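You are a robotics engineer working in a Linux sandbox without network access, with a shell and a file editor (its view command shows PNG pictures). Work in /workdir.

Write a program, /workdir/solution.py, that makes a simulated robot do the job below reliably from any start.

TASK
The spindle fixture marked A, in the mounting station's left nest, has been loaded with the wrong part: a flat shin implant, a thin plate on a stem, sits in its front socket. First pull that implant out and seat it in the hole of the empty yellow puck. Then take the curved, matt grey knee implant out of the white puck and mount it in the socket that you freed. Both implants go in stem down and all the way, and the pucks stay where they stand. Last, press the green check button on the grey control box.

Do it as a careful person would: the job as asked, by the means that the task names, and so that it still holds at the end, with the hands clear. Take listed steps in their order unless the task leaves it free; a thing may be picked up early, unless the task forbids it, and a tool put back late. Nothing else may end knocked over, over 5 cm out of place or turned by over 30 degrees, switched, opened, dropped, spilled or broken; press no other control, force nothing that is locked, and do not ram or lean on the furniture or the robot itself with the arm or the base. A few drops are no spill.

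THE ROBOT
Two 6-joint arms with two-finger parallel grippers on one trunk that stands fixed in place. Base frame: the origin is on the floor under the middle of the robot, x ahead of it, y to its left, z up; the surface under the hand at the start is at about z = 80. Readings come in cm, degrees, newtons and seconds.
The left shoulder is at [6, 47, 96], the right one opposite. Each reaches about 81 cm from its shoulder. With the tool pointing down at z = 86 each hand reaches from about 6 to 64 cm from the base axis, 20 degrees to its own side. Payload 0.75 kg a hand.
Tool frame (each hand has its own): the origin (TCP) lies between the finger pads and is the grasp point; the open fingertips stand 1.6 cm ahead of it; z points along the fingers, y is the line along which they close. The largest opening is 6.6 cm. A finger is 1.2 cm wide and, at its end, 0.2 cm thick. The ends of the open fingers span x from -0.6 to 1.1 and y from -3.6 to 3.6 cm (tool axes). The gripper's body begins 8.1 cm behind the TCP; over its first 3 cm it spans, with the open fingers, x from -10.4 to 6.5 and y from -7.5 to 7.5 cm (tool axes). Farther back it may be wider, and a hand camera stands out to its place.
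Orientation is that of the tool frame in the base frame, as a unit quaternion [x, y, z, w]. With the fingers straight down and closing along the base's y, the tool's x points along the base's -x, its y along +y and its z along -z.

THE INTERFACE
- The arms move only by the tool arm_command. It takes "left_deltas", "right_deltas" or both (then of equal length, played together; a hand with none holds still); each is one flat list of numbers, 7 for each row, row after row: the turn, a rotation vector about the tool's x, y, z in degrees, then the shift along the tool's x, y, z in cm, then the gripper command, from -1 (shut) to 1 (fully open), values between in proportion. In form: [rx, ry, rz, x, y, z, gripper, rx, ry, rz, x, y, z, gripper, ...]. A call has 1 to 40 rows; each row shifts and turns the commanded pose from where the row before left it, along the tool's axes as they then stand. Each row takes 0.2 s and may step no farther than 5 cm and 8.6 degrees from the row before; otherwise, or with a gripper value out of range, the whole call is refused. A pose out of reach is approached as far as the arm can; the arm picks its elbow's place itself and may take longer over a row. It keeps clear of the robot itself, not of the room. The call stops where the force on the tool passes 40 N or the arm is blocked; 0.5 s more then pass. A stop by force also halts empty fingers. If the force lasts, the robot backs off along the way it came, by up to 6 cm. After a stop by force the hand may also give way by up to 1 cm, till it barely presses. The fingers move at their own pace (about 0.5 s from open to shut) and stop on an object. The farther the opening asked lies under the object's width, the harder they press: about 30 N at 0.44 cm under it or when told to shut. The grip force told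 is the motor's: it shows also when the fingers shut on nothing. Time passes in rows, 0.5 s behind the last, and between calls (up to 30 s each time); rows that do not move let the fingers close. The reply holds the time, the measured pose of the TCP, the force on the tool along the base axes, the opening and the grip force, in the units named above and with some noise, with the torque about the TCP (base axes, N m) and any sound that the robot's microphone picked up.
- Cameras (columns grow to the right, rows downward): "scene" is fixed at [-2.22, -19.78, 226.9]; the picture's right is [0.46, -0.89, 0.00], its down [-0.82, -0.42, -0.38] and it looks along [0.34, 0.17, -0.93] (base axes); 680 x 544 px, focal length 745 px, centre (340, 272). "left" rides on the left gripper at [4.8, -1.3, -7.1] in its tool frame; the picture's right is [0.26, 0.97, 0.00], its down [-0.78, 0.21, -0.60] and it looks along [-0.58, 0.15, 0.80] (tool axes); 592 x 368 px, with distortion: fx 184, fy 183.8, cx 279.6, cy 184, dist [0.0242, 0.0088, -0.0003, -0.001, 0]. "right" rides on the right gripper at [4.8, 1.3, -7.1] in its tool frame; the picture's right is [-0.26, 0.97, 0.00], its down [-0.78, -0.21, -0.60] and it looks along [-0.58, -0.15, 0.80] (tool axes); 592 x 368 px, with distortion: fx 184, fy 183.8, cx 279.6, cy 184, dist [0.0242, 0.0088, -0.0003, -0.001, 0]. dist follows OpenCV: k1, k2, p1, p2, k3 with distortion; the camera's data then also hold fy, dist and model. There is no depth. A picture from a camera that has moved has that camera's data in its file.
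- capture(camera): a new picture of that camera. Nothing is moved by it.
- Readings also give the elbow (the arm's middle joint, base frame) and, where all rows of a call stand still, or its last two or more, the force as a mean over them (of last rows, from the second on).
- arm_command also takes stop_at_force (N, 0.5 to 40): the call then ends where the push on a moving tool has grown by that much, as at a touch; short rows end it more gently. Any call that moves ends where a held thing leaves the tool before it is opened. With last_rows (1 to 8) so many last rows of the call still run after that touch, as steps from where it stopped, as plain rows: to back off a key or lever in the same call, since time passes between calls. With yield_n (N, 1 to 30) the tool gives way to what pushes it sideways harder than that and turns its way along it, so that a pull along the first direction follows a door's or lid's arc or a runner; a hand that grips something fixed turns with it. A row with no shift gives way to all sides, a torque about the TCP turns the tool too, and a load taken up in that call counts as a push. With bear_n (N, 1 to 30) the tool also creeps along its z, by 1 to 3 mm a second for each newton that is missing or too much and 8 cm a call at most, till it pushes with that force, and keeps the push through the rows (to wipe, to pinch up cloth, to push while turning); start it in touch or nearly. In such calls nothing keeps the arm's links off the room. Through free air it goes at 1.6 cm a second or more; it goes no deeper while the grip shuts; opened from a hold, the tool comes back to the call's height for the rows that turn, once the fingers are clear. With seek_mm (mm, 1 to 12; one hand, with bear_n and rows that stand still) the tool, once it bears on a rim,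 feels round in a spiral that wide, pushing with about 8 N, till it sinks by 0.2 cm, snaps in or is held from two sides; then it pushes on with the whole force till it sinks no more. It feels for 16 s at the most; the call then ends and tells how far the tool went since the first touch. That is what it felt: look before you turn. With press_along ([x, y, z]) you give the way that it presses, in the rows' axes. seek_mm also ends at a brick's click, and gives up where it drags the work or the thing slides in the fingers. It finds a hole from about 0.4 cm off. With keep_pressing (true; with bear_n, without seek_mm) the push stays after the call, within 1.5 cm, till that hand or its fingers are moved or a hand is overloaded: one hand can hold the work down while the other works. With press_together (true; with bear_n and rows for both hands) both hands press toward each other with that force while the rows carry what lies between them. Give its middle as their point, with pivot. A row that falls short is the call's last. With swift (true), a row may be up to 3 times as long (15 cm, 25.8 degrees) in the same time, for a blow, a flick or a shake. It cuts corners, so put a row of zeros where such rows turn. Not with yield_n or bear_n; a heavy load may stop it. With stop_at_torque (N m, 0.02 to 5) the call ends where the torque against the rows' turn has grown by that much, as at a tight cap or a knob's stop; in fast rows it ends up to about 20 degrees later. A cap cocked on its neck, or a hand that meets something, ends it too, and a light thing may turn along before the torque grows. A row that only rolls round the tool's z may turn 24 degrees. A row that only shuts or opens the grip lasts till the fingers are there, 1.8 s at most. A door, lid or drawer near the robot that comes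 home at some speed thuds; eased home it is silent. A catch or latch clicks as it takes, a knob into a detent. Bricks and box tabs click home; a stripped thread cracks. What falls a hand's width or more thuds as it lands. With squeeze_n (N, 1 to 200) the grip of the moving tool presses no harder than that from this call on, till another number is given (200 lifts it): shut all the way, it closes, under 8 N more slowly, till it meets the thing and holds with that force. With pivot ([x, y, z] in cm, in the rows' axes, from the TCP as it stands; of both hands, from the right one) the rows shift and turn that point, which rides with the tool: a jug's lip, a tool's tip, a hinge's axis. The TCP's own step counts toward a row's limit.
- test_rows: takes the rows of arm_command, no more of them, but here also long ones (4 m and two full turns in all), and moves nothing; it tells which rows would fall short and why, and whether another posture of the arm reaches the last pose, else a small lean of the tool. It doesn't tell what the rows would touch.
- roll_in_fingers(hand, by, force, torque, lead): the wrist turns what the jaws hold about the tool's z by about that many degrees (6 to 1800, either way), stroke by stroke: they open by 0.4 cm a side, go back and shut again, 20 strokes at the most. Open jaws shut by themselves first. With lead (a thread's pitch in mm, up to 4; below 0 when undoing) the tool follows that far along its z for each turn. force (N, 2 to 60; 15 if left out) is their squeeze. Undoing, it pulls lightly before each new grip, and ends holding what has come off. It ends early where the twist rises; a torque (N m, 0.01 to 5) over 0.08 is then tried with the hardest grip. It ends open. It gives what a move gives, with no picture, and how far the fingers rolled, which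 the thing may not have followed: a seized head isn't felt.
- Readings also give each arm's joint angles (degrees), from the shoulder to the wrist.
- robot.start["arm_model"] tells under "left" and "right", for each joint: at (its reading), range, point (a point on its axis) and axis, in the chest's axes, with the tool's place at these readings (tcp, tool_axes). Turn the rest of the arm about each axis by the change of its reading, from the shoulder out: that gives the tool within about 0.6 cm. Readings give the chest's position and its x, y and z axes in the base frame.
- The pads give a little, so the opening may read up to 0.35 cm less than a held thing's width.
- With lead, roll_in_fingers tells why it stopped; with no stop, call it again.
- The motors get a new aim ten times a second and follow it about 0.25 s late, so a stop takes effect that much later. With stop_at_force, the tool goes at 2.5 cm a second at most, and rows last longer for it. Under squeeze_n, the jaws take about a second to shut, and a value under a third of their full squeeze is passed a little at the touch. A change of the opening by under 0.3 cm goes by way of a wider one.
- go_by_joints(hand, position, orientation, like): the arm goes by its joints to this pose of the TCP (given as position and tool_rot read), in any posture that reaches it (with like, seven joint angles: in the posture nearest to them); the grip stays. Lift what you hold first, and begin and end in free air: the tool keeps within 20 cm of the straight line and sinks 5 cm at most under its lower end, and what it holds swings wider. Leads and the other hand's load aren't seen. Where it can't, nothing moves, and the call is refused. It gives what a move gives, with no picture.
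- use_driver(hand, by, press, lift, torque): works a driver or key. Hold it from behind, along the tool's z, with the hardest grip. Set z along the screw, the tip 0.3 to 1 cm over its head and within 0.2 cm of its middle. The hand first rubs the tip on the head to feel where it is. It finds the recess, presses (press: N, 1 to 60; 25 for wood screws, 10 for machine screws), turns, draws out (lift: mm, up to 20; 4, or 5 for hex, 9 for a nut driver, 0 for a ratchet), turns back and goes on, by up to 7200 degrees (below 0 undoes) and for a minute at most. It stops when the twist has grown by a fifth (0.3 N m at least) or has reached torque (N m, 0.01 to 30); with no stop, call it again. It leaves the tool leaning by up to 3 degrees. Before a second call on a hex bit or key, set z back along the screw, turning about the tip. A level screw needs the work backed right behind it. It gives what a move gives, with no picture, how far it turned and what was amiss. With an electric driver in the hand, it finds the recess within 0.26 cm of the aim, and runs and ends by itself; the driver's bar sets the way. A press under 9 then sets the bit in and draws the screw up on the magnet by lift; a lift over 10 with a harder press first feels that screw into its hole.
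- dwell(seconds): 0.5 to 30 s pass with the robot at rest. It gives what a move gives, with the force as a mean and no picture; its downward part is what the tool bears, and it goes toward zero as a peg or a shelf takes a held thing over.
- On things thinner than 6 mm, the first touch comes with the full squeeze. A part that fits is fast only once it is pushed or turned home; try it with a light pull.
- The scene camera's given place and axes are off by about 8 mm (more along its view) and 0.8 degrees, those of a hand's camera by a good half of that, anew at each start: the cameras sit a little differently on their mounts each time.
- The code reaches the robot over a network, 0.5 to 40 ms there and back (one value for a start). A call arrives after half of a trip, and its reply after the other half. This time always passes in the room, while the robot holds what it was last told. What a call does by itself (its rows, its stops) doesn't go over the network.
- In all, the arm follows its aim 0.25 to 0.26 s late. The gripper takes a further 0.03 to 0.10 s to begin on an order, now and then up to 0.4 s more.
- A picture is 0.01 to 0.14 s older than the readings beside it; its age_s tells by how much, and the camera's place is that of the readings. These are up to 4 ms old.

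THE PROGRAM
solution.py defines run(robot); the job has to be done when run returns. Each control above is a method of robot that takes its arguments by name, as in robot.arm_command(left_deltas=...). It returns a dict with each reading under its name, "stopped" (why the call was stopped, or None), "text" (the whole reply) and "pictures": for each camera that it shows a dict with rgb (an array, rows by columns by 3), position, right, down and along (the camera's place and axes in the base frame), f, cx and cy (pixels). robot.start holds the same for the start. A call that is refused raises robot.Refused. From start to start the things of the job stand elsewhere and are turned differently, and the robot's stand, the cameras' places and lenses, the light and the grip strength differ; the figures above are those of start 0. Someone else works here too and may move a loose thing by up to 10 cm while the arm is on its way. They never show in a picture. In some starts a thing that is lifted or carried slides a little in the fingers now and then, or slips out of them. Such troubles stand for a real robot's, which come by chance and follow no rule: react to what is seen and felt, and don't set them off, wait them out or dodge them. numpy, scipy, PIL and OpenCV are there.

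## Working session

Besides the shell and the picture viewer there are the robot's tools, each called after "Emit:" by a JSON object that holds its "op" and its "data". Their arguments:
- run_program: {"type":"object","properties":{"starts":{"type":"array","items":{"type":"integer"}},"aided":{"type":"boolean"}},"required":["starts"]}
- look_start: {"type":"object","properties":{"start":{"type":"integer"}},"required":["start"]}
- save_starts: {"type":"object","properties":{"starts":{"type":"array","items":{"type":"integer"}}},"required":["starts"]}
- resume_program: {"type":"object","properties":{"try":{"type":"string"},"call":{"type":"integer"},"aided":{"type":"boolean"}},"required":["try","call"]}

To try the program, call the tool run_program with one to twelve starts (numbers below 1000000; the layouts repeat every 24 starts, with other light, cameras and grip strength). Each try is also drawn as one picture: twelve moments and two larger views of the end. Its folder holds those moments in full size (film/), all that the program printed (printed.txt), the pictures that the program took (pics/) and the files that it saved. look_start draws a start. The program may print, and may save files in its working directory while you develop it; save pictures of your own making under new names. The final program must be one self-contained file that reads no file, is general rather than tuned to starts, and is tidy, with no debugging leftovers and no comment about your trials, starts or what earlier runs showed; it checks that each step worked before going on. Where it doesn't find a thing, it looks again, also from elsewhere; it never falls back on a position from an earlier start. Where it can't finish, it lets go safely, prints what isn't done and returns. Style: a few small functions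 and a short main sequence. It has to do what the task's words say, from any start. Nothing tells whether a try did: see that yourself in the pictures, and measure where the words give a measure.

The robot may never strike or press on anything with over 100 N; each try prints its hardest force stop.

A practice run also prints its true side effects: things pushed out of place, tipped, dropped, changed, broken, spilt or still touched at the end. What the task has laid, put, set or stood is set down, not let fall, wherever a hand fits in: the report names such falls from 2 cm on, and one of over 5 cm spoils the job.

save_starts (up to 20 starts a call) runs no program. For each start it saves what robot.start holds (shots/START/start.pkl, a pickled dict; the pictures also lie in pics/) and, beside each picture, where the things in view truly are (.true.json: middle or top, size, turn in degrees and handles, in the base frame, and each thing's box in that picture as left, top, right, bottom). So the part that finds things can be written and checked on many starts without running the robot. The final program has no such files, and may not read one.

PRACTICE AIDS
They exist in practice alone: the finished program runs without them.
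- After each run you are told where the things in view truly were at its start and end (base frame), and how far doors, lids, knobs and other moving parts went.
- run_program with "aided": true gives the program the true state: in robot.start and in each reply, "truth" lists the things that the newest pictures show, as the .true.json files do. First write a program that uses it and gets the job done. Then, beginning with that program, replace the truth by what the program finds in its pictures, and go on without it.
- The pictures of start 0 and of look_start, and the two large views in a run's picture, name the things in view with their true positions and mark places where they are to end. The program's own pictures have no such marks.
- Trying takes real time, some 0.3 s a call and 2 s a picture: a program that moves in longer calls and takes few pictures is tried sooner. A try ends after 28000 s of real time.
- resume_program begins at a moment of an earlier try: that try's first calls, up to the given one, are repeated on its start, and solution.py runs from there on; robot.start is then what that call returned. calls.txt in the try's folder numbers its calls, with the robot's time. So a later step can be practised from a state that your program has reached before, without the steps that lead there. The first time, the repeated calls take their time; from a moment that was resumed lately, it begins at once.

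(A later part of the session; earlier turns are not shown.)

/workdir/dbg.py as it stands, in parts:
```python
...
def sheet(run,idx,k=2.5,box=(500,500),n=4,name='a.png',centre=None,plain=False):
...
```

```bash
cd /workdir && cat vis.py && cat models.py
```

```text
from contextlib import suppress
from functools import cached_property
from itertools import product

import cv2
import numpy as np
from scipy.ndimage import map_coordinates
from scipy.spatial import ConvexHull
from scipy.spatial.transform import Rotation

UP = np.array([0.0, 0.0, 1.0])


# Poses and solids

def pose(position=(0, 0, 0), turn=(0, 0, 0)):
    """4 x 4 pose from a position and a rotation vector in degrees."""
    T = np.eye(4)
    T[:3, :3], T[:3, 3] = Rotation.from_rotvec(turn, degrees=True).as_matrix(), position
    return T


def inv(T):
    return np.linalg.inv(T)


def apply(T, points):
    return np.asarray(points) @ T[:3, :3].T + T[:3, 3]


def turn_of(T):
    return Rotation.from_matrix(T[:3, :3]).as_rotvec(degrees=True)


def unit(v):
    return v / (np.linalg.norm(v, axis=-1, keepdims=True) + 1e-12)


def turned_by_each(turns, points):
    return points @ Rotation.from_rotvec(turns, degrees=True).as_matrix().transpose(0, 2, 1)


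def bell(x, width):
    return np.exp(-0.5 * (x / width) ** 2)


class Part:
    """A convex solid. tone: +1 if it looks brighter than what is round it, -1 if darker, 0 if either.

    Edges longer than span only bridge a hollow of the real thing."""

    def __init__(self, points, tone=0, weight=1.0, span=np.inf):
        self.points, self.tone, self.weight, self.span = np.array(points, float), tone, weight, span
        hull = ConvexHull(self.points)
        self.planes = np.unique(hull.equations.round(6), axis=0)
        face, corner = np.nonzero(hull.neighbors > np.arange(len(hull.neighbors))[:, None])
        n1, n2 = hull.equations[face, :3], hull.equations[hull.neighbors[face, corner], :3]
        a, b = (self.points[hull.simplices[face, (corner + k) % 3]] for k in (1, 2))
        real = (np.sum(n1 * n2, 1) < 0.99999) & (np.linalg.norm(b - a, axis=1) < span)
        self.n1, self.n2, self.a, self.b = n1[real], n2[real], a[real], b[real]

    def outline(self, eye, spacing):
        """Rows of point, tangent, outward direction, tone and weight on its silhouette and sharp edges."""
        front1, front2 = (np.sum((eye - self.a) * n, 1) > 0 for n in (self.n1, self.n2))
        sharp = np.sum(self.n1 * self.n2, 1) < 0.5
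        shown = np.nonzero((front1 != front2) | (sharp & front1))[0]
        ends = np.cumsum(np.linalg.norm(self.b - self.a, axis=1)[shown])
        at = np.arange(spacing / 2, ends[-1], spacing)
        i = np.searchsorted(ends, at)
        e = shown[i]
        along = unit(self.b - self.a)[e]
        tone = self.tone * (front1 != front2)[e]
        return np.c_[self.b[e] - along * (ends[i] - at)[:, None], along, unit(self.n1 + self.n2)[e],
                     tone, np.full(len(e), self.weight)]

    def hides(self, points, eye):
        start = points @ self.planes[:, :3].T + self.planes[:, 3] + 0.01
        rate = self.planes[:, :3] @ eye + self.planes[:, 3] + 0.01 - start
        t = -start / np.where(rate == 0, 1e-9, rate)
        return np.where(rate < 0, t, 0).max(1) < np.where(rate >= 0, t, 1).min(1)


def outline(parts, eye, spacing):
    rows = []
    for part in (p for p in parts if p.weight):
        edge = part.outline(eye, spacing)
        for other in (p for p in parts if p is not part):
            edge = edge[~other.hides(edge[:, :3], eye)]
        rows.append(edge)
    return np.vstack(rows)


def disc(radius, z, x=0.0, y=0.0):
    a = np.linspace(0, 2 * np.pi, 48, endpoint=False)
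    return np.c_[x + radius * np.cos(a), y + radius * np.sin(a), np.full(48, z)]


def cylinder(radius, z0, z1, x=0.0, y=0.0, **look):
    return Part(np.vstack([disc(radius, z0, x, y), disc(radius, z1, x, y)]), **look)


def label(x, half_width, z0, z1, y=0.0, **look):
    return Part(list(product((x, x + 0.004), (y - half_width, y + half_width), (z0, z1))), **look)


# Finding things in pictures

class View:
    """A picture with its camera. With further frames, edges count by how many of the frames show them."""

    def __init__(self, picture):
        self.data = picture
        self.focal, self.centre = (picture['f'], picture.get('fy', picture['f'])), (picture['cx'], picture['cy'])
        self.dist = np.array(picture.get('dist', [0] * 5), float)
        self.frames = [picture['rgb'].astype(np.float32)]
        self.camera = np.eye(4)
        self.camera[:3] = np.transpose([picture[k] for k in ('right', 'down', 'along', 'position')])
        self.free = np.zeros(picture['rgb'].shape[:2], np.uint8)
        self.free[4:-4, 4:-4] = 1

    def project(self, points):
        c = (np.asarray(points) - self.camera[:3, 3]) @ self.camera[:3, :3]
        x, y = (np.clip(c[..., k] / np.maximum(c[..., 2], 0.1), -4, 4) for k in (0, 1))
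        k1, k2, p1, p2, _ = self.dist
        r2 = x * x + y * y
        gain = 1 + k1 * r2 + k2 * r2 * r2
        x, y = x * gain + 2 * p1 * x * y + p2 * (r2 + 2 * x * x), y * gain + p1 * (r2 + 2 * y * y) + 2 * p2 * x * y
        return np.stack([x, y], -1) * self.focal + self.centre

    def rays(self, uv):
        xy = cv2.undistortPoints((np.reshape(uv, (-1, 1, 2)) - self.centre) / self.focal, np.eye(3), self.dist)[:, 0]
        return np.c_[xy, np.ones(len(xy))] @ self.camera[:3, :3].T

    def levelling_turn(self, doubt):
        """The camera's turn, of about doubt degrees, that puts the station's straight edges along the base axes."""
        grey = cv2.cvtColor(self.data['rgb'], cv2.COLOR_RGB2GRAY)
        ends = cv2.createLineSegmentDetector().detect(grey)[0].reshape(-1, 2, 2)
        length = np.linalg.norm(ends[:, 0] - ends[:, 1], axis=1)
        keep = (length > 12) & self.is_free(ends.mean(1))
        planes = unit(np.cross(self.rays(ends[keep, 0]), self.rays(ends[keep, 1])))
        rng, best, weight = np.random.default_rng(0), np.zeros(3), np.minimum(length[keep], 80)
        for spread, scale in ((doubt + 1, 1.5), (1.5, 0.8), (0.5, 0.5), (0.15, 0.5)):
            turns = best + rng.normal(size=(1500, 3)) * spread
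            miss = np.degrees(np.abs(turned_by_each(turns, planes)).min(2))
            score = bell(miss, scale) @ weight - 60 * np.sum((turns / doubt) ** 2, 1)
            best = turns[score.argmax()]
        return best

    def cover(self, parts, T, margin=3):
        """Leave out what these parts hide."""
        for part in parts:
            hull = cv2.convexHull(self.project(apply(T, part.points)).round().astype(np.int32))
            cv2.fillConvexPoly(self.free, hull, 0)
            cv2.polylines(self.free, [hull], True, 0, 2 * margin + 1)
        return self

    @property
    def rgb(self):
        return self.frames[-1]

    def copy(self, frames=None):
        twin = View(self.data)
        twin.camera, twin.free, twin.frames = self.camera, self.free.copy(), frames or self.frames
        return twin

    def edges(self, parts, T, pixels):
        """Samples of the parts' visible edges about that many pixels apart, their places and normals in the picture."""
        eye = apply(inv(T), self.camera[:3, 3])
        middle = np.mean([p.points.mean(0) for p in parts], 0)
        edge = outline(parts, eye, pixels * np.linalg.norm(eye - middle) / self.focal[0])
        uv = self.project(apply(T, edge[:, :3]))
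        along, out = (self.project(apply(T, edge[:, :3] + 0.01 * edge[:, k:k + 3])) - uv for k in (3, 6))
        normal = unit(along[:, ::-1] * [1, -1])
        return edge, uv, normal * np.where(np.sum(normal * out, 1) < 0, -1, 1)[:, None]

    def is_free(self, uv):
        return map_coordinates(self.free, [uv[..., 1], uv[..., 0]], order=0) > 0

    @cached_property
    def edge_layers(self):
        """Its thin edges at three blurs: 16 layers by the direction in which it brightens, then 8 without sign."""
        layers = np.zeros((16, *self.free.shape), np.float32)
        for rgb in self.frames:
            smooth = cv2.GaussianBlur(rgb, None, 0.7)
            gx, gy = cv2.Sobel(smooth, cv2.CV_32F, 1, 0) / 8, cv2.Sobel(smooth, cv2.CV_32F, 0, 1) / 8
            channel = np.argmax(gx ** 2 + gy ** 2, 2)[..., None]
            gx, gy = (np.take_along_axis(g, channel, 2)[..., 0] for g in (gx, gy))
            thin = cv2.Canny(np.int16(gx * 50), np.int16(gy * 50), 70, 130, L2gradient=True) * self.free > 0
            strength, angle = np.minimum(np.hypot(gx, gy)[thin] / 6, 1), np.arctan2(gy, gx)[thin]
            agreement = np.exp(14 * (np.cos(angle - np.arange(16)[:, None] * np.pi / 8) - 1))
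            layers[:, thin] += strength * agreement / len(self.frames)
        layers = np.concatenate([layers, layers[:8] + layers[8:]])
        return {blur: np.array([cv2.GaussianBlur(m, None, blur) for m in layers]) for blur in (3.0, 1.8, 1.0)}

    def steps(self, uv, normal, tone, reach):
        """Offset along each normal to the likeliest brightness step, and that step's height per pixel."""
        s = np.arange(-reach - 1, reach + 1.01, 0.5)
        lines = [((uv + side * normal[:, ::-1] * [1, -1])[:, None] + s[:, None] * normal[:, None]).astype(np.float32)
                 for side in (-1.5, -0.75, 0, 0.75, 1.5)]
        across = np.mean([[cv2.remap(rgb, at, None, cv2.INTER_LINEAR) for rgb in self.frames] for at in lines], 0)
        slope = (across[:, :, :-3] - across[:, :, 3:]) / 1.5
        height = np.mean(np.sqrt(np.sqrt(np.mean(slope ** 2, 3)) * (slope.sum(3) * tone[:, None] >= 0)), 0) ** 2
        s, low, mid, high = (s[2:-2][:-1] + 0.25), height[:, :-2], height[:, 1:-1], height[:, 2:]
        merit = np.minimum(mid, 12) * (1 + mid / 200) * (mid >= low) * (mid >= high) * bell(s, 0.6 * reach)
        pick = np.arange(len(uv)), merit.argmax(1)
        shift = 0.25 * (high - low)[pick] / np.maximum((2 * mid - low - high)[pick], 1e-6)
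        return s[pick[1]] + np.clip(shift, -0.25, 0.25), mid[pick] * (merit[pick] > 0)


def matches(view, parts, T, reach):
    """The parts' edge samples, each with its offset to the edge in the picture and how far to trust that."""
    edge, uv, normal = view.edges(parts, T, 2.0)
    free = view.is_free(uv)
    edge, uv, normal = edge[free], uv[free], normal[free]
    if len(edge) == 0:
        return edge, uv, normal, np.zeros(0), np.zeros(0)
    offset, height = view.steps(uv, normal, edge[:, 9], reach)
    return edge, uv, normal, offset, np.clip((height - 1) / 4, 0, 1)


def refine(view, parts, T, spread, reaches=(6, 4, 3, 2, 2)):
    """Fit the pose to the picture's edges; spread is how far off T may be (cm and degrees, own axes).

    Returns the pose and the share of the expected edges that the picture shows."""
    x, share = np.zeros(6), 0.0
    for reach in reaches:
        now = T @ pose(x[:3], x[3:])
        edge, uv, normal, offset, trust = matches(view, parts, now, reach)
        if len(edge) < 25:
            return T, 0.0
        J = np.transpose([np.sum((view.project(apply(now @ pose(d[:3], d[3:]), edge[:, :3])) - uv) * normal, 1) / 0.01
                          for d in np.eye(6) * 0.01])
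        dx, prior = np.zeros(6), np.diag(4 / np.square(spread))
        for scale in (reach, reach / 2, reach / 4, reach / 4):
            w = trust * edge[:, 10] / (1 + ((offset - J @ dx) / scale) ** 2) ** 2
            dx = np.linalg.solve(J.T @ (w[:, None] * J) + prior, J.T @ (w * offset) - prior @ x)
        x += dx
        share = np.average(trust * bell(offset - J @ dx, 0.7), weights=edge[:, 10])
    return T @ pose(x[:3], x[3:]), share


def likely_poses(view, parts, T, spread, count):
    """Of count poses up to twice spread away from T, the few whose edges suit the picture best, with their scores."""
    rng = np.random.default_rng(0)
    edge, _, normal = view.edges(parts, T, 2.0)
    pick = rng.choice(len(edge), 200, p=edge[:, 10] / edge[:, 10].sum())
    edge, normal = edge[pick], normal[pick]
    bins = np.round(np.arctan2(normal[:, 1], normal[:, 0]) / (np.pi / 8)).astype(int) % 16
    layer = np.where(edge[:, 9] == 0, 16 + bins % 8, np.where(edge[:, 9] < 0, bins, (bins + 8) % 16))
    tries = rng.uniform(-2, 2, (count, 6)) * spread
    for blur, layers in view.edge_layers.items():
        uv = view.project(apply(T, turned_by_each(tries[:, 3:], edge[:, :3]) + tries[:, None, :3])).round().astype(int)
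        u, v = np.clip(uv[..., 0], 0, layers.shape[2] - 1), np.clip(uv[..., 1], 0, layers.shape[1] - 1)
        score = np.sum(layers[layer, v, u] * view.free[v, u], 1) / np.maximum(view.free[v, u].sum(1), 140)
        best = np.argsort(-score)[:40]
        found, places = tries[best], uv[best]
        tries = np.repeat(found, 25, 0) + rng.normal(size=(1000, 6)) * spread * 0.05 * blur
        tries[::25] = found
    distinct = [0]
    for i in range(40):
        if len(distinct) < 4 and np.abs(places[i] - places[distinct]).max((1, 2)).min() > 3:
            distinct.append(i)
    return [(score[best[i]], T @ pose(found[i, :3], found[i, 3:])) for i in distinct]


def search(view, parts, guesses, spread, count=1500):
    """The best fit of the parts round any of the guessed poses."""
    poses = [scored for T in guesses for scored in likely_poses(view, parts, T, np.array(spread), count)]
    poses.sort(key=lambda scored: -scored[0])
    return max((refine(view, parts, T, spread) for _, T in poses[:6]), key=lambda fit: fit[1])


def strongest_spot(view, measure, places, radius):
    """In a grid of places, the middle of the disc that stands out most by a measure of the pixels, and by how much."""
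    uv = view.project(places).astype(np.float32)
    share = cv2.remap(measure * view.free, uv, None, cv2.INTER_LINEAR)
    cells = radius / np.linalg.norm(places[0, 0] - places[0, 1])
    merit = cv2.GaussianBlur(share, None, 0.6 * cells) - cv2.GaussianBlur(share, None, 2 * cells)
    return places[np.unravel_index(merit.argmax(), merit.shape)], merit.max()


# The shapes of the things

def finger(gap, side, sections, **look):
    """One finger from its cross-sections: (z, x from, x to, y from, y to), y counted from the jaw's face."""
    corners = [[x, side * (gap / 2 + y), z] for z, x0, x1, y0, y1 in sections for x in (x0, x1) for y in (y0, y1)]
    return Part(corners, **look)


def fingertips(gap):
    tip, cut = (1.6, -0.12, 0.87, 0, 0.145), (-1.79, 1.81, 0.38, 2.29)
    return [part for side in (1, -1) for part in (finger(gap, side, [tip, (-3, -1.74, 1.76, 0.43, 2.24)], tone=-1),
                                                  finger(gap, side, [(-2.95, *cut), (-3.05, *cut)], weight=0))]


def whole_fingers(gap):
    blade = [(1.6, -0.12, 0.87, 0, 0.145), (-5.5, -2.6, 2.25, 0.6, 3.4)]
    root = [(-3.8, -2, 2, 0.4, 2.7), (-5, -2.4, 2.9, 0.5, 3.3), (-6.8, -2.4, 2.9, 0.5, 3.6)]
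    return [finger(gap, side, sections) for side in (1, -1) for sections in (blade, root)]


def arch(rows):
    """Points of the knee implant from their angle over its front (degrees), y and radius."""
    angle, y, radius = np.transpose(rows)
    return np.c_[-0.02 - radius * np.cos(np.radians(angle)), y, 4.9 + radius * np.sin(np.radians(angle))]


def knee_body():
    profile = (-0.6, 2.54), (0.6, 2.67), (1.2, 2.82), (1.8, 2.86), (2.35, 2.86), (2.7, 2.81), (2.92, 2.66), (2.98, 2.46)
    half = arch([(a, y, r) for a in range(0, 181, 10) for y, r in profile if y > 1 or a < 130]
                + [(-15, 0.8 * y, r - 0.2) for y, r in profile]
                + [(a, 1.9 + y, 2.51) for a, w in ((188, 0.88), (193, 0.68), (196, 0.35)) for y in (-w, w)])
    front = arch([(-31.3, 1.36, 2.7), (-29.1, 1.82, 2.7), (-25, 2.18, 2.69), (-20, 2.49, 2.65), (-10, 2.82, 2.58),
                  (0, 2.97, 2.54), (8, 2.8, 2.46), (-20, 1.8, 2.8), (-10, 2.3, 2.8), (-15, 2, 2.2)])
    return [Part(half, span=1.9), Part(half * [1, -1, 1], span=1.9), Part(np.vstack([front, front * [1, -1, 1]]))]


def knee_facets():
    """The arch as it looks from the stem's side: hollow, with five flat faces, the last two of them slit."""
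    outer = np.vstack([part.points for part in knee_body()])
    angle = np.degrees(np.arctan2(outer[:, 0], outer[:, 2] - 4.9)) + 90
    folds = (-34, 1.36, 2.45), (18, 2.95, 2.3), (66, 2.95, 2.24), (114, 2.95, 2.24), (162, 2.95, 2.3), (198, 2.3, 2.35)
    parts = []
    for ends in zip(folds, folds[1:]):
        inner = arch([(a, y, radius) for a, half, radius in ends for y in (-half, -1.05, 1.05, half)])
        facet = np.vstack([inner, outer[(angle > ends[0][0] - 5) & (angle < ends[1][0] + 5)]])
        parts += [Part(facet)] if ends[0][0] < 90 else [Part(facet[side * facet[:, 1] > 1]) for side in (1, -1)]
    return parts


def plate():
    rim = disc(1, 0)[:, :2]
    rim = np.sign(rim) * np.abs(rim) ** 0.88 * [2.33, 3.44]
    return Part(np.vstack([np.c_[rim, np.full(48, z)] for z in (4.7, 5.23)]))


def stem(length):
    """A stem, and the line where its dark chamfer begins."""
    return [Part(np.vstack([disc(0.48, 0), disc(0.6, 0.2), disc(0.6, length)]), weight=2),
            Part(np.vstack([disc(0.6, 0.2), disc(0.3, 0.5)]), tone=1, weight=2)]


def moved(parts, T, **look):
    return [Part(apply(T, p.points), **{'tone': p.tone, 'weight': p.weight, 'span': p.span, **look}) for p in parts]


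# Origins: a holder's in its hole's mouth, an implant's at its stem's tip, the panel's on the check button.
# z is up and x leads away from the robot.
DEPTH = 2.6
SEATED = pose([0, 0, -DEPTH])
PUCK = [cylinder(4.6, -4.37, -2.7), Part(np.vstack([disc(4.58, -2.7), disc(4.45, -2.56)])),
        Part(np.vstack([disc(1.585, -2.56), disc(1.585, -0.07), disc(1.52, 0)]), weight=2)]
FIXTURE = [part for x, y in ((0, 0), (8.25, 4.76), (8.25, -4.76))
           for part in (cylinder(1.23, -2.53, -0.02, x, y, weight=2), cylinder(1.235, -7, -2.53, x, y))] + [
    cylinder(1.38, -3.39, 11.95, 5.52), cylinder(7.5, -12, -5.6, 5.52, weight=0), cylinder(4.8, 24, 27, 5.52, weight=0),
    Part(np.vstack([disc(1.6, 11.95, 5.52), disc(4, 12.67, 5.52), disc(4, 22.93, 5.52)]), tone=-1),
    label(-1.32, 0.45, -4.52, -3.31, tone=1, weight=4), label(1.19, 0.82, 19.14, 21.18, tone=1, weight=3)]
PANEL = [cylinder(1.31, -1.07, 0, weight=2), cylinder(1.31, -1.07, 0, 0, 5.5, weight=2),
         cylinder(2.05, 1.53, 2.72, 1, 17.8), cylinder(1.05, -1.07, 1.53, 1, 17.8, tone=-1),
         cylinder(2.94, -1.08, -1.07, 1, 17.8)]
MOUTH = [cylinder(1.0, -4, 0)]
GRIPPER = [cylinder(10, -26, 0, -3)]
KNEE = knee_body() + stem(5.5)
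SHIN = [plate(), *stem(3.6),
        Part(np.vstack([disc(0.6, 3.3), disc(0.95, 4.7), [[0.6, 1.7, 4.7], [0.6, -1.7, 4.7]]]), weight=0)]
```

```bash
cd /workdir && cat hook_rec.py hook_swing.py dev.py devtail.py dbg.py; ls runs/051_start1; cut -c1-220 runs/051_start1/dev.txt | tail -60
```

```text
def hook(job, steps):
    rng=np.random.default_rng(int(abs(job.yellow.pose[1,3])*1000))
    r=job.right
    def release():
        r.set_gap(OPEN); r.lift(max(1,100-r.pose[2,3])); say('RELEASED')
    def first():
        take(r, job.white, heading(0, 55, 0, [-6, 0, 11.5])); r.lift(8); again()
    def recover():
        try: job.recover_knee()
        finally:
            say('TRUTH',[x for l in LOG if l['cam']=='scene' for x in l['truth'] if 'knee' in x['name']][-1:])
        say('RECOVERED',job.knee.__name__); state(r,'recovered')
    def again():
        for _ in range(80):
            p=np.array([rng.uniform(42,50),rng.uniform(-40,18),80.6]); az=np.degrees(np.arctan2(p[1]+47,p[0]-6))
            g=pose(p,[0,0,az+rng.uniform(-35,25)])@pose([0,0,0.3],[rng.uniform(-35,35),rng.uniform(10,40),0])@inv(r.held)
            if min(np.linalg.norm((h.pose[:2,3]-g[:2,3]+k*g[:2,2])) for h in (job.white,job.yellow) for k in (0,6,12))>9 and r.can_reach(pose([0,0,12])@g,g): break
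        r.move(pose([0,0,12])@g,step=3); r.look(); r.move(g); release()
    return [('first',first,r,job.white)]+[('rec',recover,r,job.white),('again',again,r,job.white)]*2+[('rec',recover,r,job.white)]
def hook(job, steps):
    """induce a swing after the knee is lifted; push home once"""
    k=int(abs(job.yellow.pose[1,3])*100)%5
    def swing():
        r=job.right; p=(20,0,45,10,125)[k]; before=r.pose
        r.move(heading(10,p,0,[44,-20,104]))
        job.robot.arm_command(**r.rows([r.aim]*3),squeeze_n=8 if p<100 else 5); r.read(job.robot.arm_command(**r.rows([r.aim]*3),squeeze_n=200))
        say('INDUCED',p); r.move(before)
    return steps[:3]+[('swing',swing,job.right,job.white)]+steps[3:]

import pickle, sys
np.set_printoptions(suppress=True, linewidth=220, precision=2)
LOG=[]; CTRL=[]; OUT=open('dev.txt','w')
def say(*a): print(*a,file=OUT,flush=True)
class Spy:
    def __init__(s,robot): s.r=robot; s.start=robot.start; s.Refused=robot.Refused; s.n=0; s.last=robot.start
    def __getattr__(s,name):
        f=getattr(s.r,name)
        def g(**kw):
            r=f(**kw); s.n+=1
            if name=='capture': LOG.append(dict(n=s.n,cam=kw['camera'],pic=r['pictures'][kw['camera']],last={k:v for k,v in s.last.items() if k not in('pictures','text','truth')},truth=r.get('truth')))
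            elif name=='test_rows':
                if 'short' in r['text']: say('   test_rows',r['text'][:300])
            else:
                s.last=r
                extra=[l for l in r['text'].split('\n') if not l.startswith(('t:','left_','right_','chest','right joints','left joints','truth','stops so far'))]
                if extra or r['stopped']: say('   !!',s.n,name,extra)
            return r
        return g
def dump(): pickle.dump(LOG,open('log.pkl','wb')); pickle.dump(CTRL,open('ctrl.pkl','wb'))
def state(h,tag='',goal=None):
    r=h.reply
    say(tag,'#',h.robot.n,'t',r['t'],h.pose[:3,3].round(1),'' if goal is None else difference(goal,h.pose),'F',np.round(r[h.side+'_force']).astype(int),'gap',h.gap,'q',h.q.round().astype(int))

_look=Hand.look
def _spylook(self):
    v=_look(self); LOG[-1].update(camera=v.camera.copy(),hand=self.pose.copy(),gap=self.gap,fits=[]); return v
Hand.look=_spylook
def note(view,parts,T,share,name=''):
    say('  fit',len(LOG)-1,name,T[:3,3],turn_of(T).round(1),round(share,2))
    LOG[-1].setdefault('fits',[]).append(([(p.points,p.tone,p.weight,p.span) for p in parts],T.copy(),share,np.packbits(view.free)))
def redo(view,hand,change):
    l=LOG[-1]; l.update(camera=view.camera.copy(),hand=hand.pose.copy()); l['fits']=[(f[0],change@f[1],f[2],f[3]) for f in l['fits']]

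_run=run
def run(robot):
    try: _run(robot)
    finally: dump()
from util import *
from vis import *
np.set_printoptions(suppress=True, linewidth=220, precision=2)
def tool_of(l,side='right'):
    T=np.eye(4); T[:3,:3]=Rotation.from_quat(l[side+'_tool_rot']).as_matrix(); T[:3,3]=l[side+'_position']; return T
def overlay(view,items,k=3,box=None,flip=True,gamma=0.8):
    im=cv2.resize((255*(view.rgb/255)**gamma).astype(np.uint8),None,fx=k,fy=k,interpolation=cv2.INTER_CUBIC)
    allp=[]
    for parts,T in items:
        edge,uv,normal,off,tr=matches(view,parts,T,2)
        for p,o,t in zip(uv,off,tr):
            q=((p+0.5)*k-0.5); allp.append(q)
            cv2.circle(im,(int(round(q[0])),int(round(q[1]))),1,(0,255,0) if t*np.exp(-.5*(o/.7)**2)>.5 else (255,0,0),-1)
    if box is not None:
        allp=np.array(allp); c=(allp.min(0)+allp.max(0))/2 if len(allp) else np.array(im.shape[1::-1])/2
        im=cv2.getRectSubPix(im,box,(float(round(c[0])),float(round(c[1]))))
    return im[::-1,::-1] if flip else im
exec(open('/workdir/models.py').read())
def levelled(l,side='right',pivot=0.0,off=(0,0,0)):
    v=View(l['pic']); tool=tool_of(l['last'],side); v.cover(whole_fingers(l['last'][side+'_finger_gap']),tool@pose(off),6)
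    turn=v.levelling_turn(5); c=apply(tool,[0,0,-pivot])
    B=pose(c,turn)@pose(-c); v.camera=B@v.camera; v.tool=B@tool; v.turn=turn
    return v
def relog(l):
    v=View(l['pic']); v.camera=l['camera']; v.cover(whole_fingers(l['gap']),l['hand']); return v
def upright_im(l,im):
    d=l['camera'][:3,:3].T@[0,0,-1.]; k=int(round(np.degrees(np.arctan2(d[0],d[1]))/90))
    return np.ascontiguousarray(np.rot90(im,-k))
def sheet(run,idx,k=2.5,box=(500,500),n=4,name='a.png',centre=None,plain=False):
    L=pickle.load(open(f'/workdir/runs/{run}/log.pkl','rb')); ims=[]
    for i in idx:
        l=L[i]; v=View(l['pic']); v.camera=l.get('camera',v.camera); fits=[] if plain else l.get('fits',[])
        im=overlay(v,[],k,None,flip=False)
        for parts,T,sh,free in fits:
            v.free=np.unpackbits(free).reshape(v.free.shape)
            edge,uv,normal,off,tr=matches(v,[Part(*p) for p in parts],T,2)
            for p,o,t in zip(uv,off,tr):
                q=((p+0.5)*k-0.5); cv2.circle(im,(int(round(q[0])),int(round(q[1]))),1,(0,255,0) if t*np.exp(-.5*(o/.7)**2)>.5 else (255,0,0),-1)
        if box:
            c=v.project(apply(l['hand'],centre or [0,0,3]))*k
            im=cv2.getRectSubPix(im,box,(float(round(c[0])),float(round(c[1]))))
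        if 'camera' in l: im=upright_im(l,im)
        cv2.putText(im,f'{i} '+' '.join(f'{f[2]:.2f}' for f in fits),(5,20),0,0.6,(255,255,0),2); ims.append(im)
    H,W=(max(i.shape[k] for i in ims) for k in (0,1))
    save(grid([np.pad(i,((0,H-i.shape[0]),(0,W-i.shape[1]),(0,0))) for i in ims],n),name)
calls.txt
ctrl.pkl
dev.txt
film
film.png
log.pkl
pics
printed.txt
solution.py
approach 3.2 # 128 t 262.2 [ 36.1  -3.6 109.4] [ 0.35  1.32 -0.25  3.36 -0.14 -2.65] F [2 2 5] gap 6.59 q [ 36  15 100 100  67 -92]
  fit 54 loose [ 34.62  -1.2  109.38] [27.6  8.4 93.7] 0.5
approach 3.2 # 130 t 266.3 [ 35.8  -4.8 109.9] [ 0.35  1.57  0.15 -1.32  4.93 -0.  ] F [-1  0 -8] gap 6.59 q [ 34  14  99  94  69 -87]
  fit 55 loose [ 35.18   0.31 109.06] [22.5 12.4 90.9] 0.51
approach 3.2 # 132 t 270.1 [ 35.5  -6.4 109.8] [-0.39 -1.61 -0.15  5.97  0.16  2.2 ] F [14 11 -1] gap 6.59 q [ 32  12 103  94  70 -93]
  fit 56 loose [ 35.23   0.93 109.27] [23.1 11.5 95. ] 0.5
approach 3.2 # 134 t 274.6 [ 35.8  -4.9 110.1] [-0.39 -0.81  0.1  -1.39  0.59 -3.63] F [ 0 -3 -8] gap 6.59 q [ 35  11  99  88  64 -86]
  fit 57 loose [ 35.54   0.   109.25] [26.3  1.3 88.4] 0.56
approach 1.5 # 136 t 278.8 [ 36.   -2.6 109.6] [ 0.3   0.89  0.28 -7.38  3.34  8.16] F [-14  -9  -2] gap 6.59 q [ 36  16  93  89  66 -87]
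  fit 58 loose [ 34.3   -1.17 108.67] [25.4 -2.7 91.7] 0.51
approach 1.5 # 138 t 283.5 [ 35.6  -3.5 109.1] [ 0.96  1.13  0.5  -3.03  3.54 -2.25] F [14  9 -2] gap 6.59 q [  37   12  105  104   61 -104]
  fit 59 loose [ 33.69  -1.93 107.77] [18.7 -2.  95.9] 0.56
approach 1.5 # 140 t 286.7 [ 34.6  -4.6 108.6] [ 0.42  0.81  0.67  4.01  4.08 -3.34] F [11 11 -1] gap 6.59 q [  36   12  108  105   65 -111]
  fit 60 loose [ 34.15   0.13 106.16] [18.  -9.3 94.8] 0.55
approach 1.5 # 142 t 291.1 [ 34.1  -5.3 108. ] [-0.41 -1.95  1.88 -4.34  4.89  1.94] F [-2  1 -8] gap 6.59 q [  35   11  107   98   66 -110]
  fit 61 loose [ 39.53   0.96 108.59] [25.9 13.3 91.5] 0.55
approach 0 # 144 t 295.4 [ 34.2  -2.1 105.5] [ -5.55  -1.07  -3.21   9.23 -18.81  -0.49] F [-11 -11   1] gap 6.59 q [  39   17  106  107   64 -123]
  fit 62 loose [ 38.34  -0.43 108.06] [14.5 20.5 91.3] 0.45
approach 0 # 146 t 300.2 [ 40.2  -0.6 109.1] [ 1.6   1.71  0.48 12.96  2.8  -2.93] F [-16  -9  -3] gap 6.59 q [ 36  23  85  91  64 -83]
  fit 63 loose [ 37.18   0.63 108.76] [ 9.2 25.7 89.1] 0.51
approach 0 # 148 t 305.3 [ 38.7  -2.2 108.7] [ 1.28 -0.98 -0.9   7.29  0.54  0.65] F [-1  0 -9] gap 6.59 q [ 36  20  82  73  65 -70]
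  fit 64 loose [ 35.85   0.79 109.73] [-2.8 30.8 84.6] 0.45
approach 0 # 150 t 309.5 [ 37.3  -1.  109.7] [ 1.33 -0.17 -1.24 12.2   4.8   1.56] F [ 0 -2 -7] gap 6.59 q [ 39  19  78  63  65 -58]
taken over # 151 t 314.2 [ 37.8  -1.2 109.8]  F [ 2 -2  0] gap 2.15 q [ 39  19  78  62  64 -59]
  fit 65 loose [ 36.71  -1.03 109.18] [18.1 23.8 95.5] 0.45
  fit 66 loose [ 37.34   1.17 108.32] [ 6.7 15.7 89.9] 0.51
approach 6 # 156 t 322.0 [ 38.9  -8.3 111.8] [ 0.79 -2.15  0.24  3.16 12.4   5.94] F [-14  -7  -4] gap 6.55 q [ 28  16  83  73  79 -68]
  fit 67 loose [ 35.97   1.94 110.06] [ 6.4 14.8 92.3] 0.47
approach 6 # 158 t 326.8 [ 37.9  -6.2 111.5] [ 0.95 -0.81 -1.63 -0.5   0.61 -1.87] F [17  9  3] gap 6.55 q [ 34  11  88  67  64 -73]
  fit 68 loose [ 34.89   2.95 111.41] [ 4.4  7.4 91.1] 0.47
approach 6 # 160 t 331.6 [ 36.9  -5.5 113. ] [ 1.45 -0.94 -1.18 -3.67  5.84  1.54] F [ 0  0 -8] gap 6.55 q [ 35  10  86  66  65 -71]
  fit 69 loose [ 33.59   1.55 112.87] [ 3.3 -1.6 91.6] 0.6
approach 6 # 162 t 336.2 [ 35.4  -4.8 114.4] [ 1.53  1.33 -0.59 -5.21  6.41 -0.38] F [15  9  4] gap 6.55 q [ 38   6  91  69  59 -77]
  fit 70 loose [ 32.21   2.77 113.11] [ 8.  -6.9 84.9] 0.63
approach 3.2 # 164 t 340.1 [ 33.6  -3.5 114.3] [ 1.82 -1.19  0.4  -7.18 -0.06  6.78] F [14 10  3] gap 6.55 q [ 41   4  96  76  53 -89]
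  fit 71 loose [ 30.83   4.38 112.37] [ 1.6 -1.6 85.3] 0.6
approach 3.2 # 166 t 343.5 [ 31.8  -2.4 113.7] [ 1.37 -1.79 -0.04  6.7   0.34 -0.19] F [13 10  2] gap 6.55 q [  46    0  106   93   41 -103]
  fit 72 loose [ 29.52   4.74 112.79] [ 1.8 -1.8 91.3] 0.57
approach 3.2 # 168 t 348.5 [ 30.3  -0.5 113.6] [ 0.66 -0.26 -0.57  0.18  0.51 -6.01] F [ -8 -11  -4] gap 6.55 q [ 50   1 101  78  37 -87]
  fit 73 loose [ 29.9    5.95 112.82] [ 5.1 -5.7 87.6] 0.58
approach 3.2 # 170 t 352.4 [ 29.7  -0.2 113.9] [ 0.03 -1.06  0.14 -5.    0.37  3.56] F [-12  -9  -6] gap 6.55 q [ 49   3  98  76  44 -88]
  fit 74 loose [ 29.36   6.88 112.11] [-1.6  1.  83.3] 0.55
approach 1.5 # 172 t 356.4 [ 29.7   2.5 113.1] [ 0.77 -1.11 -0.07  8.28 -0.21  4.79] F [3 1 6] gap 6.55 q [ 52   6  99  88  37 -98]
  fit 75 loose [ 28.01   8.18 113.4 ] [-0.7  0.8 85.9] 0.59
approach 1.5 # 174 t 361.4 [ 28.9   3.8 113.6] [ 1.14 -1.06 -0.87  0.48 -0.41 -2.36] F [ -6 -13  -4] gap 6.55 q [ 57   5  94  63  30 -71]
  fit 76 loose [ 27.33   8.97 114.66] [ 3.5 -3.4 79.4] 0.55
approach 1.5 # 176 t 365.4 [ 27.8   5.  114.2] [ 1.11 -0.61 -1.23 -5.8   0.26  5.99] F [ -8 -14  -5] gap 6.55 q [ 59   7  90  59  32 -67]
  fit 77 loose [ 25.39   8.41 115.91] [12.3 -6.8 81.5] 0.5
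approach 1.5 # 178 t 370.3 [ 26.6   5.6 115.5] [ 1.71  0.68 -0.67 -8.15 -2.73 -2.48] F [ 8 13  2] gap 6.55 q [ 63   4  95  67  20 -72]
  fit 78 loose [ 24.32  10.41 115.2 ] [ 8.2 -8.6 76.6] 0.63
approach 0 # 180 t 374.9 [ 25.4   6.2 115.4] [ 1.5  -2.22  0.04  0.09  3.41  4.85] F [0 1 5] gap 6.55 q [  63    5   98  101   22 -101]
  fit 79 loose [ 22.15  10.06 114.12] [ 16.9 -10.7  73.7] 0.53
approach 0 # 182 t 379.0 [ 23.8   8.2 114.7] [ 2.13  0.05  0.71 -8.8  -3.6   2.35] F [ -2 -13   0] gap 6.55 q [  69    6   97  116   11 -118]
  fit 80 loose [ 20.33  11.46 112.98] [24.2 -8.9 78. ] 0.49
approach 0 # 184 t 384.9 [ 21.3   8.2 113.5] [ 1.28 -1.28  0.75 -5.59 -4.19 -4.22] F [0 3 7] gap 6.55 q [  73    6  104  170   20 -165]
  fit 81 loose [ 18.99  13.74 112.3 ] [ 30.5 -15.2  73.5] 0.56
approach 0 # 186 t 389.0 [ 20.3   9.5 112.5] [ 1.76 -2.38  0.73 -8.76 -0.17  3.33] F [1 2 6] gap 6.55 q [  73   10  104  165   28 -156]
taken over # 187 t 393.6 [ 20.2   9.5 112.5]  F [ 0 -1  6] gap 0.0 q [  74   10  104  165   28 -156]
TRUTH [{'name': 'matt knee implant', 'centre': [52.4, -36.5, 83.7], 'size': [6.0, 5.7, 7.8], 'yaw': -132.0, 'tilt': 149, 'foot_top_z': [78.9, 88.5]}]
UNFINISHED the knee implant cannot be gripped anew
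```

```bash
cd /workdir && for s in 1 12; do echo == $s; grep -n -v "^approach" runs/051_start$s/dev.txt | cut -c1-200 | sed -n '1,200p' | awk '/RELEASED/{p=1} p' | head -48; done
```

```text
== 1
17:RELEASED
18:darker [ 50.5 -35.5  82.9] 0.22988544
19:FALLEN [0.55 0.44 0.44 0.44 0.37] [ 52.94 -36.54  83.76] 153.0
20:  fit 15 fallen [ 54.14 -37.76  87.1 ] [ -53.9 -144.9  -15.9] 0.55
21:  fit 16 loose [ 52.86 -36.37  82.54] [ -54.4 -140.6  -14.4] 0.71
22:  fit 17 loose [ 52.9  -36.23  82.65] [ -54.3 -140.4  -14.5] 0.67
24:  fit 18 loose [ 52.76 -36.14  82.72] [ -53.9 -140.5  -15.5] 0.67
26:  fit 19 loose [ 52.61 -36.07  82.76] [ -53.4 -140.5  -15.1] 0.66
28:  fit 20 loose [ 52.52 -36.08  82.73] [ -53.1 -140.5  -14.6] 0.64
30:picked # 51 t 96.2 [ 54.3 -37.5  86.6]  F [-13  -1   1] gap 1.11 q [  1  26  96  35  50 -24]
31:HAND OVER right Knee [-0.36  0.46  0.81] [-87. 119.  39.]
32:  fit 23 loose [ 36.5   -1.06 108.82] [-90.6 116.   38. ] 0.65
33:  fit 24 loose [ 36.22  -1.1  108.98] [-91.2 115.1  37.9] 0.65
35:  fit 25 loose [ 36.18  -1.14 109.09] [-90.8 115.9  38.5] 0.61
37:  fit 26 loose [ 36.18  -1.12 109.18] [-90.7 115.5  38.3] 0.61
39:  fit 27 loose [ 36.1   -1.13 109.28] [-90.2 116.1  38.7] 0.63
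41:  fit 28 loose [ 36.12  -1.17 109.38] [-92.2 114.   37.2] 0.6
43:  fit 29 loose [ 36.02  -1.17 109.44] [-90.9 115.1  37.7] 0.64
45:  fit 30 loose [ 36.04  -1.14 109.51] [-90.  116.3  38.3] 0.65
47:  fit 31 loose [ 36.02  -1.17 109.58] [-91.  115.1  37.5] 0.61
49:taken over # 77 t 152.0 [ 36.4   0.6 110.4]  F [-8  7  0] gap 5.63 q [39 19 81 68 64 93]
50:HAND OVER left TurnedKnee [-0.94 -0.   -0.34] [16. 16. 89.]
51:  fit 34 loose [ 37.43  -1.8  109.6 ] [22.6 16.8 82.7] 0.47
52:  fit 35 loose [ 39.85   1.26 109.07] [17. 15. 88.] 0.77
54:  fit 36 loose [ 39.79   1.25 108.98] [17.7 14.  85.6] 0.76
56:  fit 37 loose [ 39.75   1.29 109.08] [16.5 15.  86.8] 0.76
58:  fit 38 loose [ 39.76   1.3  109.13] [16.6 14.7 86.7] 0.77
60:  fit 39 loose [ 39.72   1.29 109.17] [16.5 14.6 87. ] 0.77
62:  fit 40 loose [ 39.74   1.35 109.23] [16.5 14.4 87.2] 0.77
64:  fit 41 loose [ 37.79  -0.39 108.04] [12.3 20.9 86.7] 0.42
66:  fit 42 loose [ 36.81   0.09 109.88] [20.4 12.8 83.4] 0.47
68:  fit 43 loose [ 39.61   1.31 109.35] [18.2 11.7 89.1] 0.73
70:  fit 44 loose [ 37.75   1.75 109.15] [12.7  8.8 83.1] 0.54
72:  fit 45 loose [ 36.26   0.51 109.59] [17.5 -0.1 85. ] 0.51
74:  fit 46 loose [ 34.38  -0.75 108.29] [17.8  6.1 83.3] 0.45
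76:  fit 47 loose [ 40.24  -1.37 109.06] [ 6.7 15.9 92.4] 0.6
78:taken over # 115 t 237.3 [ 34.   -2.7 109.1]  F [ 6  6 -2] gap 0.01 q [ 42   7 107  97  48 -98]
79:  fit 48 loose [ 36.89  -1.51 109.69] [14.4 21.5 93.7] 0.44
80:  fit 49 loose [ 35.86  -0.54 111.5 ] [17.6 11.2 89.7] 0.43
82:  fit 50 loose [ 35.96   0.7  110.87] [29.6 13.3 88. ] 0.5
84:  fit 51 loose [ 35.66   1.94 109.61] [27.7 15.1 88.3] 0.55
86:  fit 52 loose [ 35.42   1.49 109.51] [33.7  9.9 90.6] 0.53
88:  fit 53 loose [ 34.88   0.23 109.31] [30.8 13.5 92.4] 0.47
90:  fit 54 loose [ 34.62  -1.2  109.38] [27.6  8.4 93.7] 0.5
92:  fit 55 loose [ 35.18   0.31 109.06] [22.5 12.4 90.9] 0.51
94:  fit 56 loose [ 35.23   0.93 109.27] [23.1 11.5 95. ] 0.5
96:  fit 57 loose [ 35.54   0.   109.25] [26.3  1.3 88.4] 0.56
98:  fit 58 loose [ 34.3   -1.17 108.67] [25.4 -2.7 91.7] 0.51
== 12
17:RELEASED
18:darker [53.5  7.5 82.9] 0.21174668
19:FALLEN [0.4  0.42 0.44 0.49 0.43] [52.7   4.64 82.24] 70.0
20:  fit 15 fallen [49.17  4.68 80.98] [-0.4 70.4 -1.7] 0.49
21:  fit 16 loose [54.91  6.12 81.21] [ 8.  76.5 -3.9] 0.36
22:  fit 17 loose [55.26  4.71 84.07] [ 3.6 70.9 -1.9] 0.37
24:  fit 18 loose [55.6   4.63 83.66] [ 4.  67.7 -2.6] 0.39
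26:  fit 19 loose [55.28  3.23 83.04] [-1.7 73.3 -4.1] 0.42
28:  fit 20 loose [53.67  4.87 84.05] [-1.9 65.3  3. ] 0.39
30:  fit 21 loose [56.19  5.   84.85] [-1.4 74.3  0.5] 0.42
32:  fit 22 loose [54.42  6.19 84.19] [ 3.6 77.2 -6.2] 0.37
34:  fit 23 loose [53.98  5.92 83.85] [-2.1 76.5  5.5] 0.39
36:  fit 24 loose [53.99  6.03 83.85] [-2.2 75.9  5.5] 0.38
38:picked # 59 t 116.4 [52.7  5.3 84.3]  F [ 14 -12   0] gap 1.11 q [42 46 65  0 42 40]
39:HAND OVER left TurnedKnee [-0.95  0.29  0.07] [20. -1. 96.]
40:  fit 27 loose [ 36.32  -1.46 106.72] [ 21.9  -3.8 100.3] 0.34
41:  fit 28 loose [ 36.25  -1.41 107.17] [12.1 -4.5 95.9] 0.29
43:  fit 29 loose [ 36.51  -1.54 106.71] [ 12.   -2.  101.2] 0.3
45:  fit 30 loose [ 36.48  -1.02 106.87] [11.9 -1.8 94.3] 0.28
47:  fit 31 loose [ 36.5   -1.34 107.14] [17.7 -7.8 94.3] 0.25
49:  fit 32 loose [ 36.18   0.04 107.33] [10.  -0.8 96.2] 0.27
51:taken over # 79 t 162.9 [ 39.   -2.3 108.9]  F [-7 -8  0] gap 0.01 q [  35   21   91   98   66 -102]
52:  fit 33 loose [ 36.36   0.56 108.72] [12.9 -2.6 97.4] 0.38
53:  fit 34 loose [ 36.28  -0.79 106.83] [ 12.7  -2.3 101.1] 0.34
55:  fit 35 loose [ 38.01  -0.52 110.3 ] [17.5 -2.9 95.3] 0.33
57:  fit 36 loose [ 37.98   0.87 110.6 ] [26.7 -7.6 88.3] 0.34
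59:  fit 37 loose [ 36.41  -0.38 107.03] [11.  -0.8 99.4] 0.29
61:taken over # 91 t 186.4 [ 38.9  -2.2 108.9]  F [-7 -7  1] gap 0.0 q [  35   21   91   98   65 -102]
62:  fit 38 loose [ 36.18   1.49 109.14] [21.4 -8.3 93.3] 0.51
63:  fit 39 loose [ 38.95  -0.27 110.28] [24.8 -7.9 89.1] 0.55
65:  fit 40 loose [ 39.3    0.58 110.42] [26.8 -0.3 92.5] 0.51
67:  fit 41 loose [ 38.94  -0.37 112.28] [30.3  2.2 88.9] 0.48
69:  fit 42 loose [ 39.25   0.78 110.6 ] [24.2 -3.5 94.9] 0.53
71:  fit 43 loose [ 38.5    1.19 111.74] [32.8 -3.  87.6] 0.42
73:  fit 44 loose [ 39.06  -0.02 110.56] [21.8 -3.4 91.3] 0.51
75:  fit 45 loose [ 39.22   0.6  109.89] [27.9  0.8 99.8] 0.45
77:  fit 46 loose [ 38.81   1.63 111.61] [ 30.    3.5 103.7] 0.42
79:  fit 47 loose [ 39.92   0.91 111.26] [29.9  8.3 98.3] 0.44
81:  fit 48 loose [ 38.82   2.42 112.55] [29.7  7.3 96.1] 0.47
83:  fit 49 loose [ 39.38   0.79 110.84] [ 18.8   6.  102.8] 0.46
85:  fit 50 loose [ 39.88  -0.1  111.95] [28.2 -3.  97. ] 0.39
87:  fit 51 loose [ 40.     1.93 112.14] [ 29.3   1.7 102.7] 0.43
89:  fit 52 loose [ 38.94   0.99 110.68] [ 34.3   2.3 103.1] 0.42
91:  fit 53 loose [ 40.18   2.66 111.92] [48.3  2.3 96. ] 0.37
93:taken over # 125 t 254.8 [ 39.6  -0.9 110.5]  F [11  7 -2] gap 0.01 q [ 34  29  80 101  77 -94]
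94:TRUTH [{'name': 'matt knee implant', 'centre': [53.8, 7.8, 83.6], 'size': [6.0, 5.7, 7.8], 'yaw': -23.0, 'tilt': 138, 'foot_top_z': [78.8, 88.4]}]
95:UNFINISHED the knee implant cannot be gripped anew
96:   !! 133 arm_command ["left hand out of reach, approached as far as the arm can: row 1 (row 1: the arm can't take that pose from this posture; short by 0.0 cm and 3.0 degrees)"]
```

```bash
cd /workdir && python -c "
from dbg import *
sheet('051_start1',[34,35,40,41,42,43,44,48],k=2,box=(480,480))" && cp mine/a.png mine/b.png && python -c "
from dbg import *
sheet('051_start12',[15,16,18,24,27,30,33,38],k=2,box=(480,480))"; ls mine | head -50
```

```text
a.png
b.png
c.png
kp.pkl
pp.pkl
sc0.png
sc1.png
sc2.png
sc3.png
```

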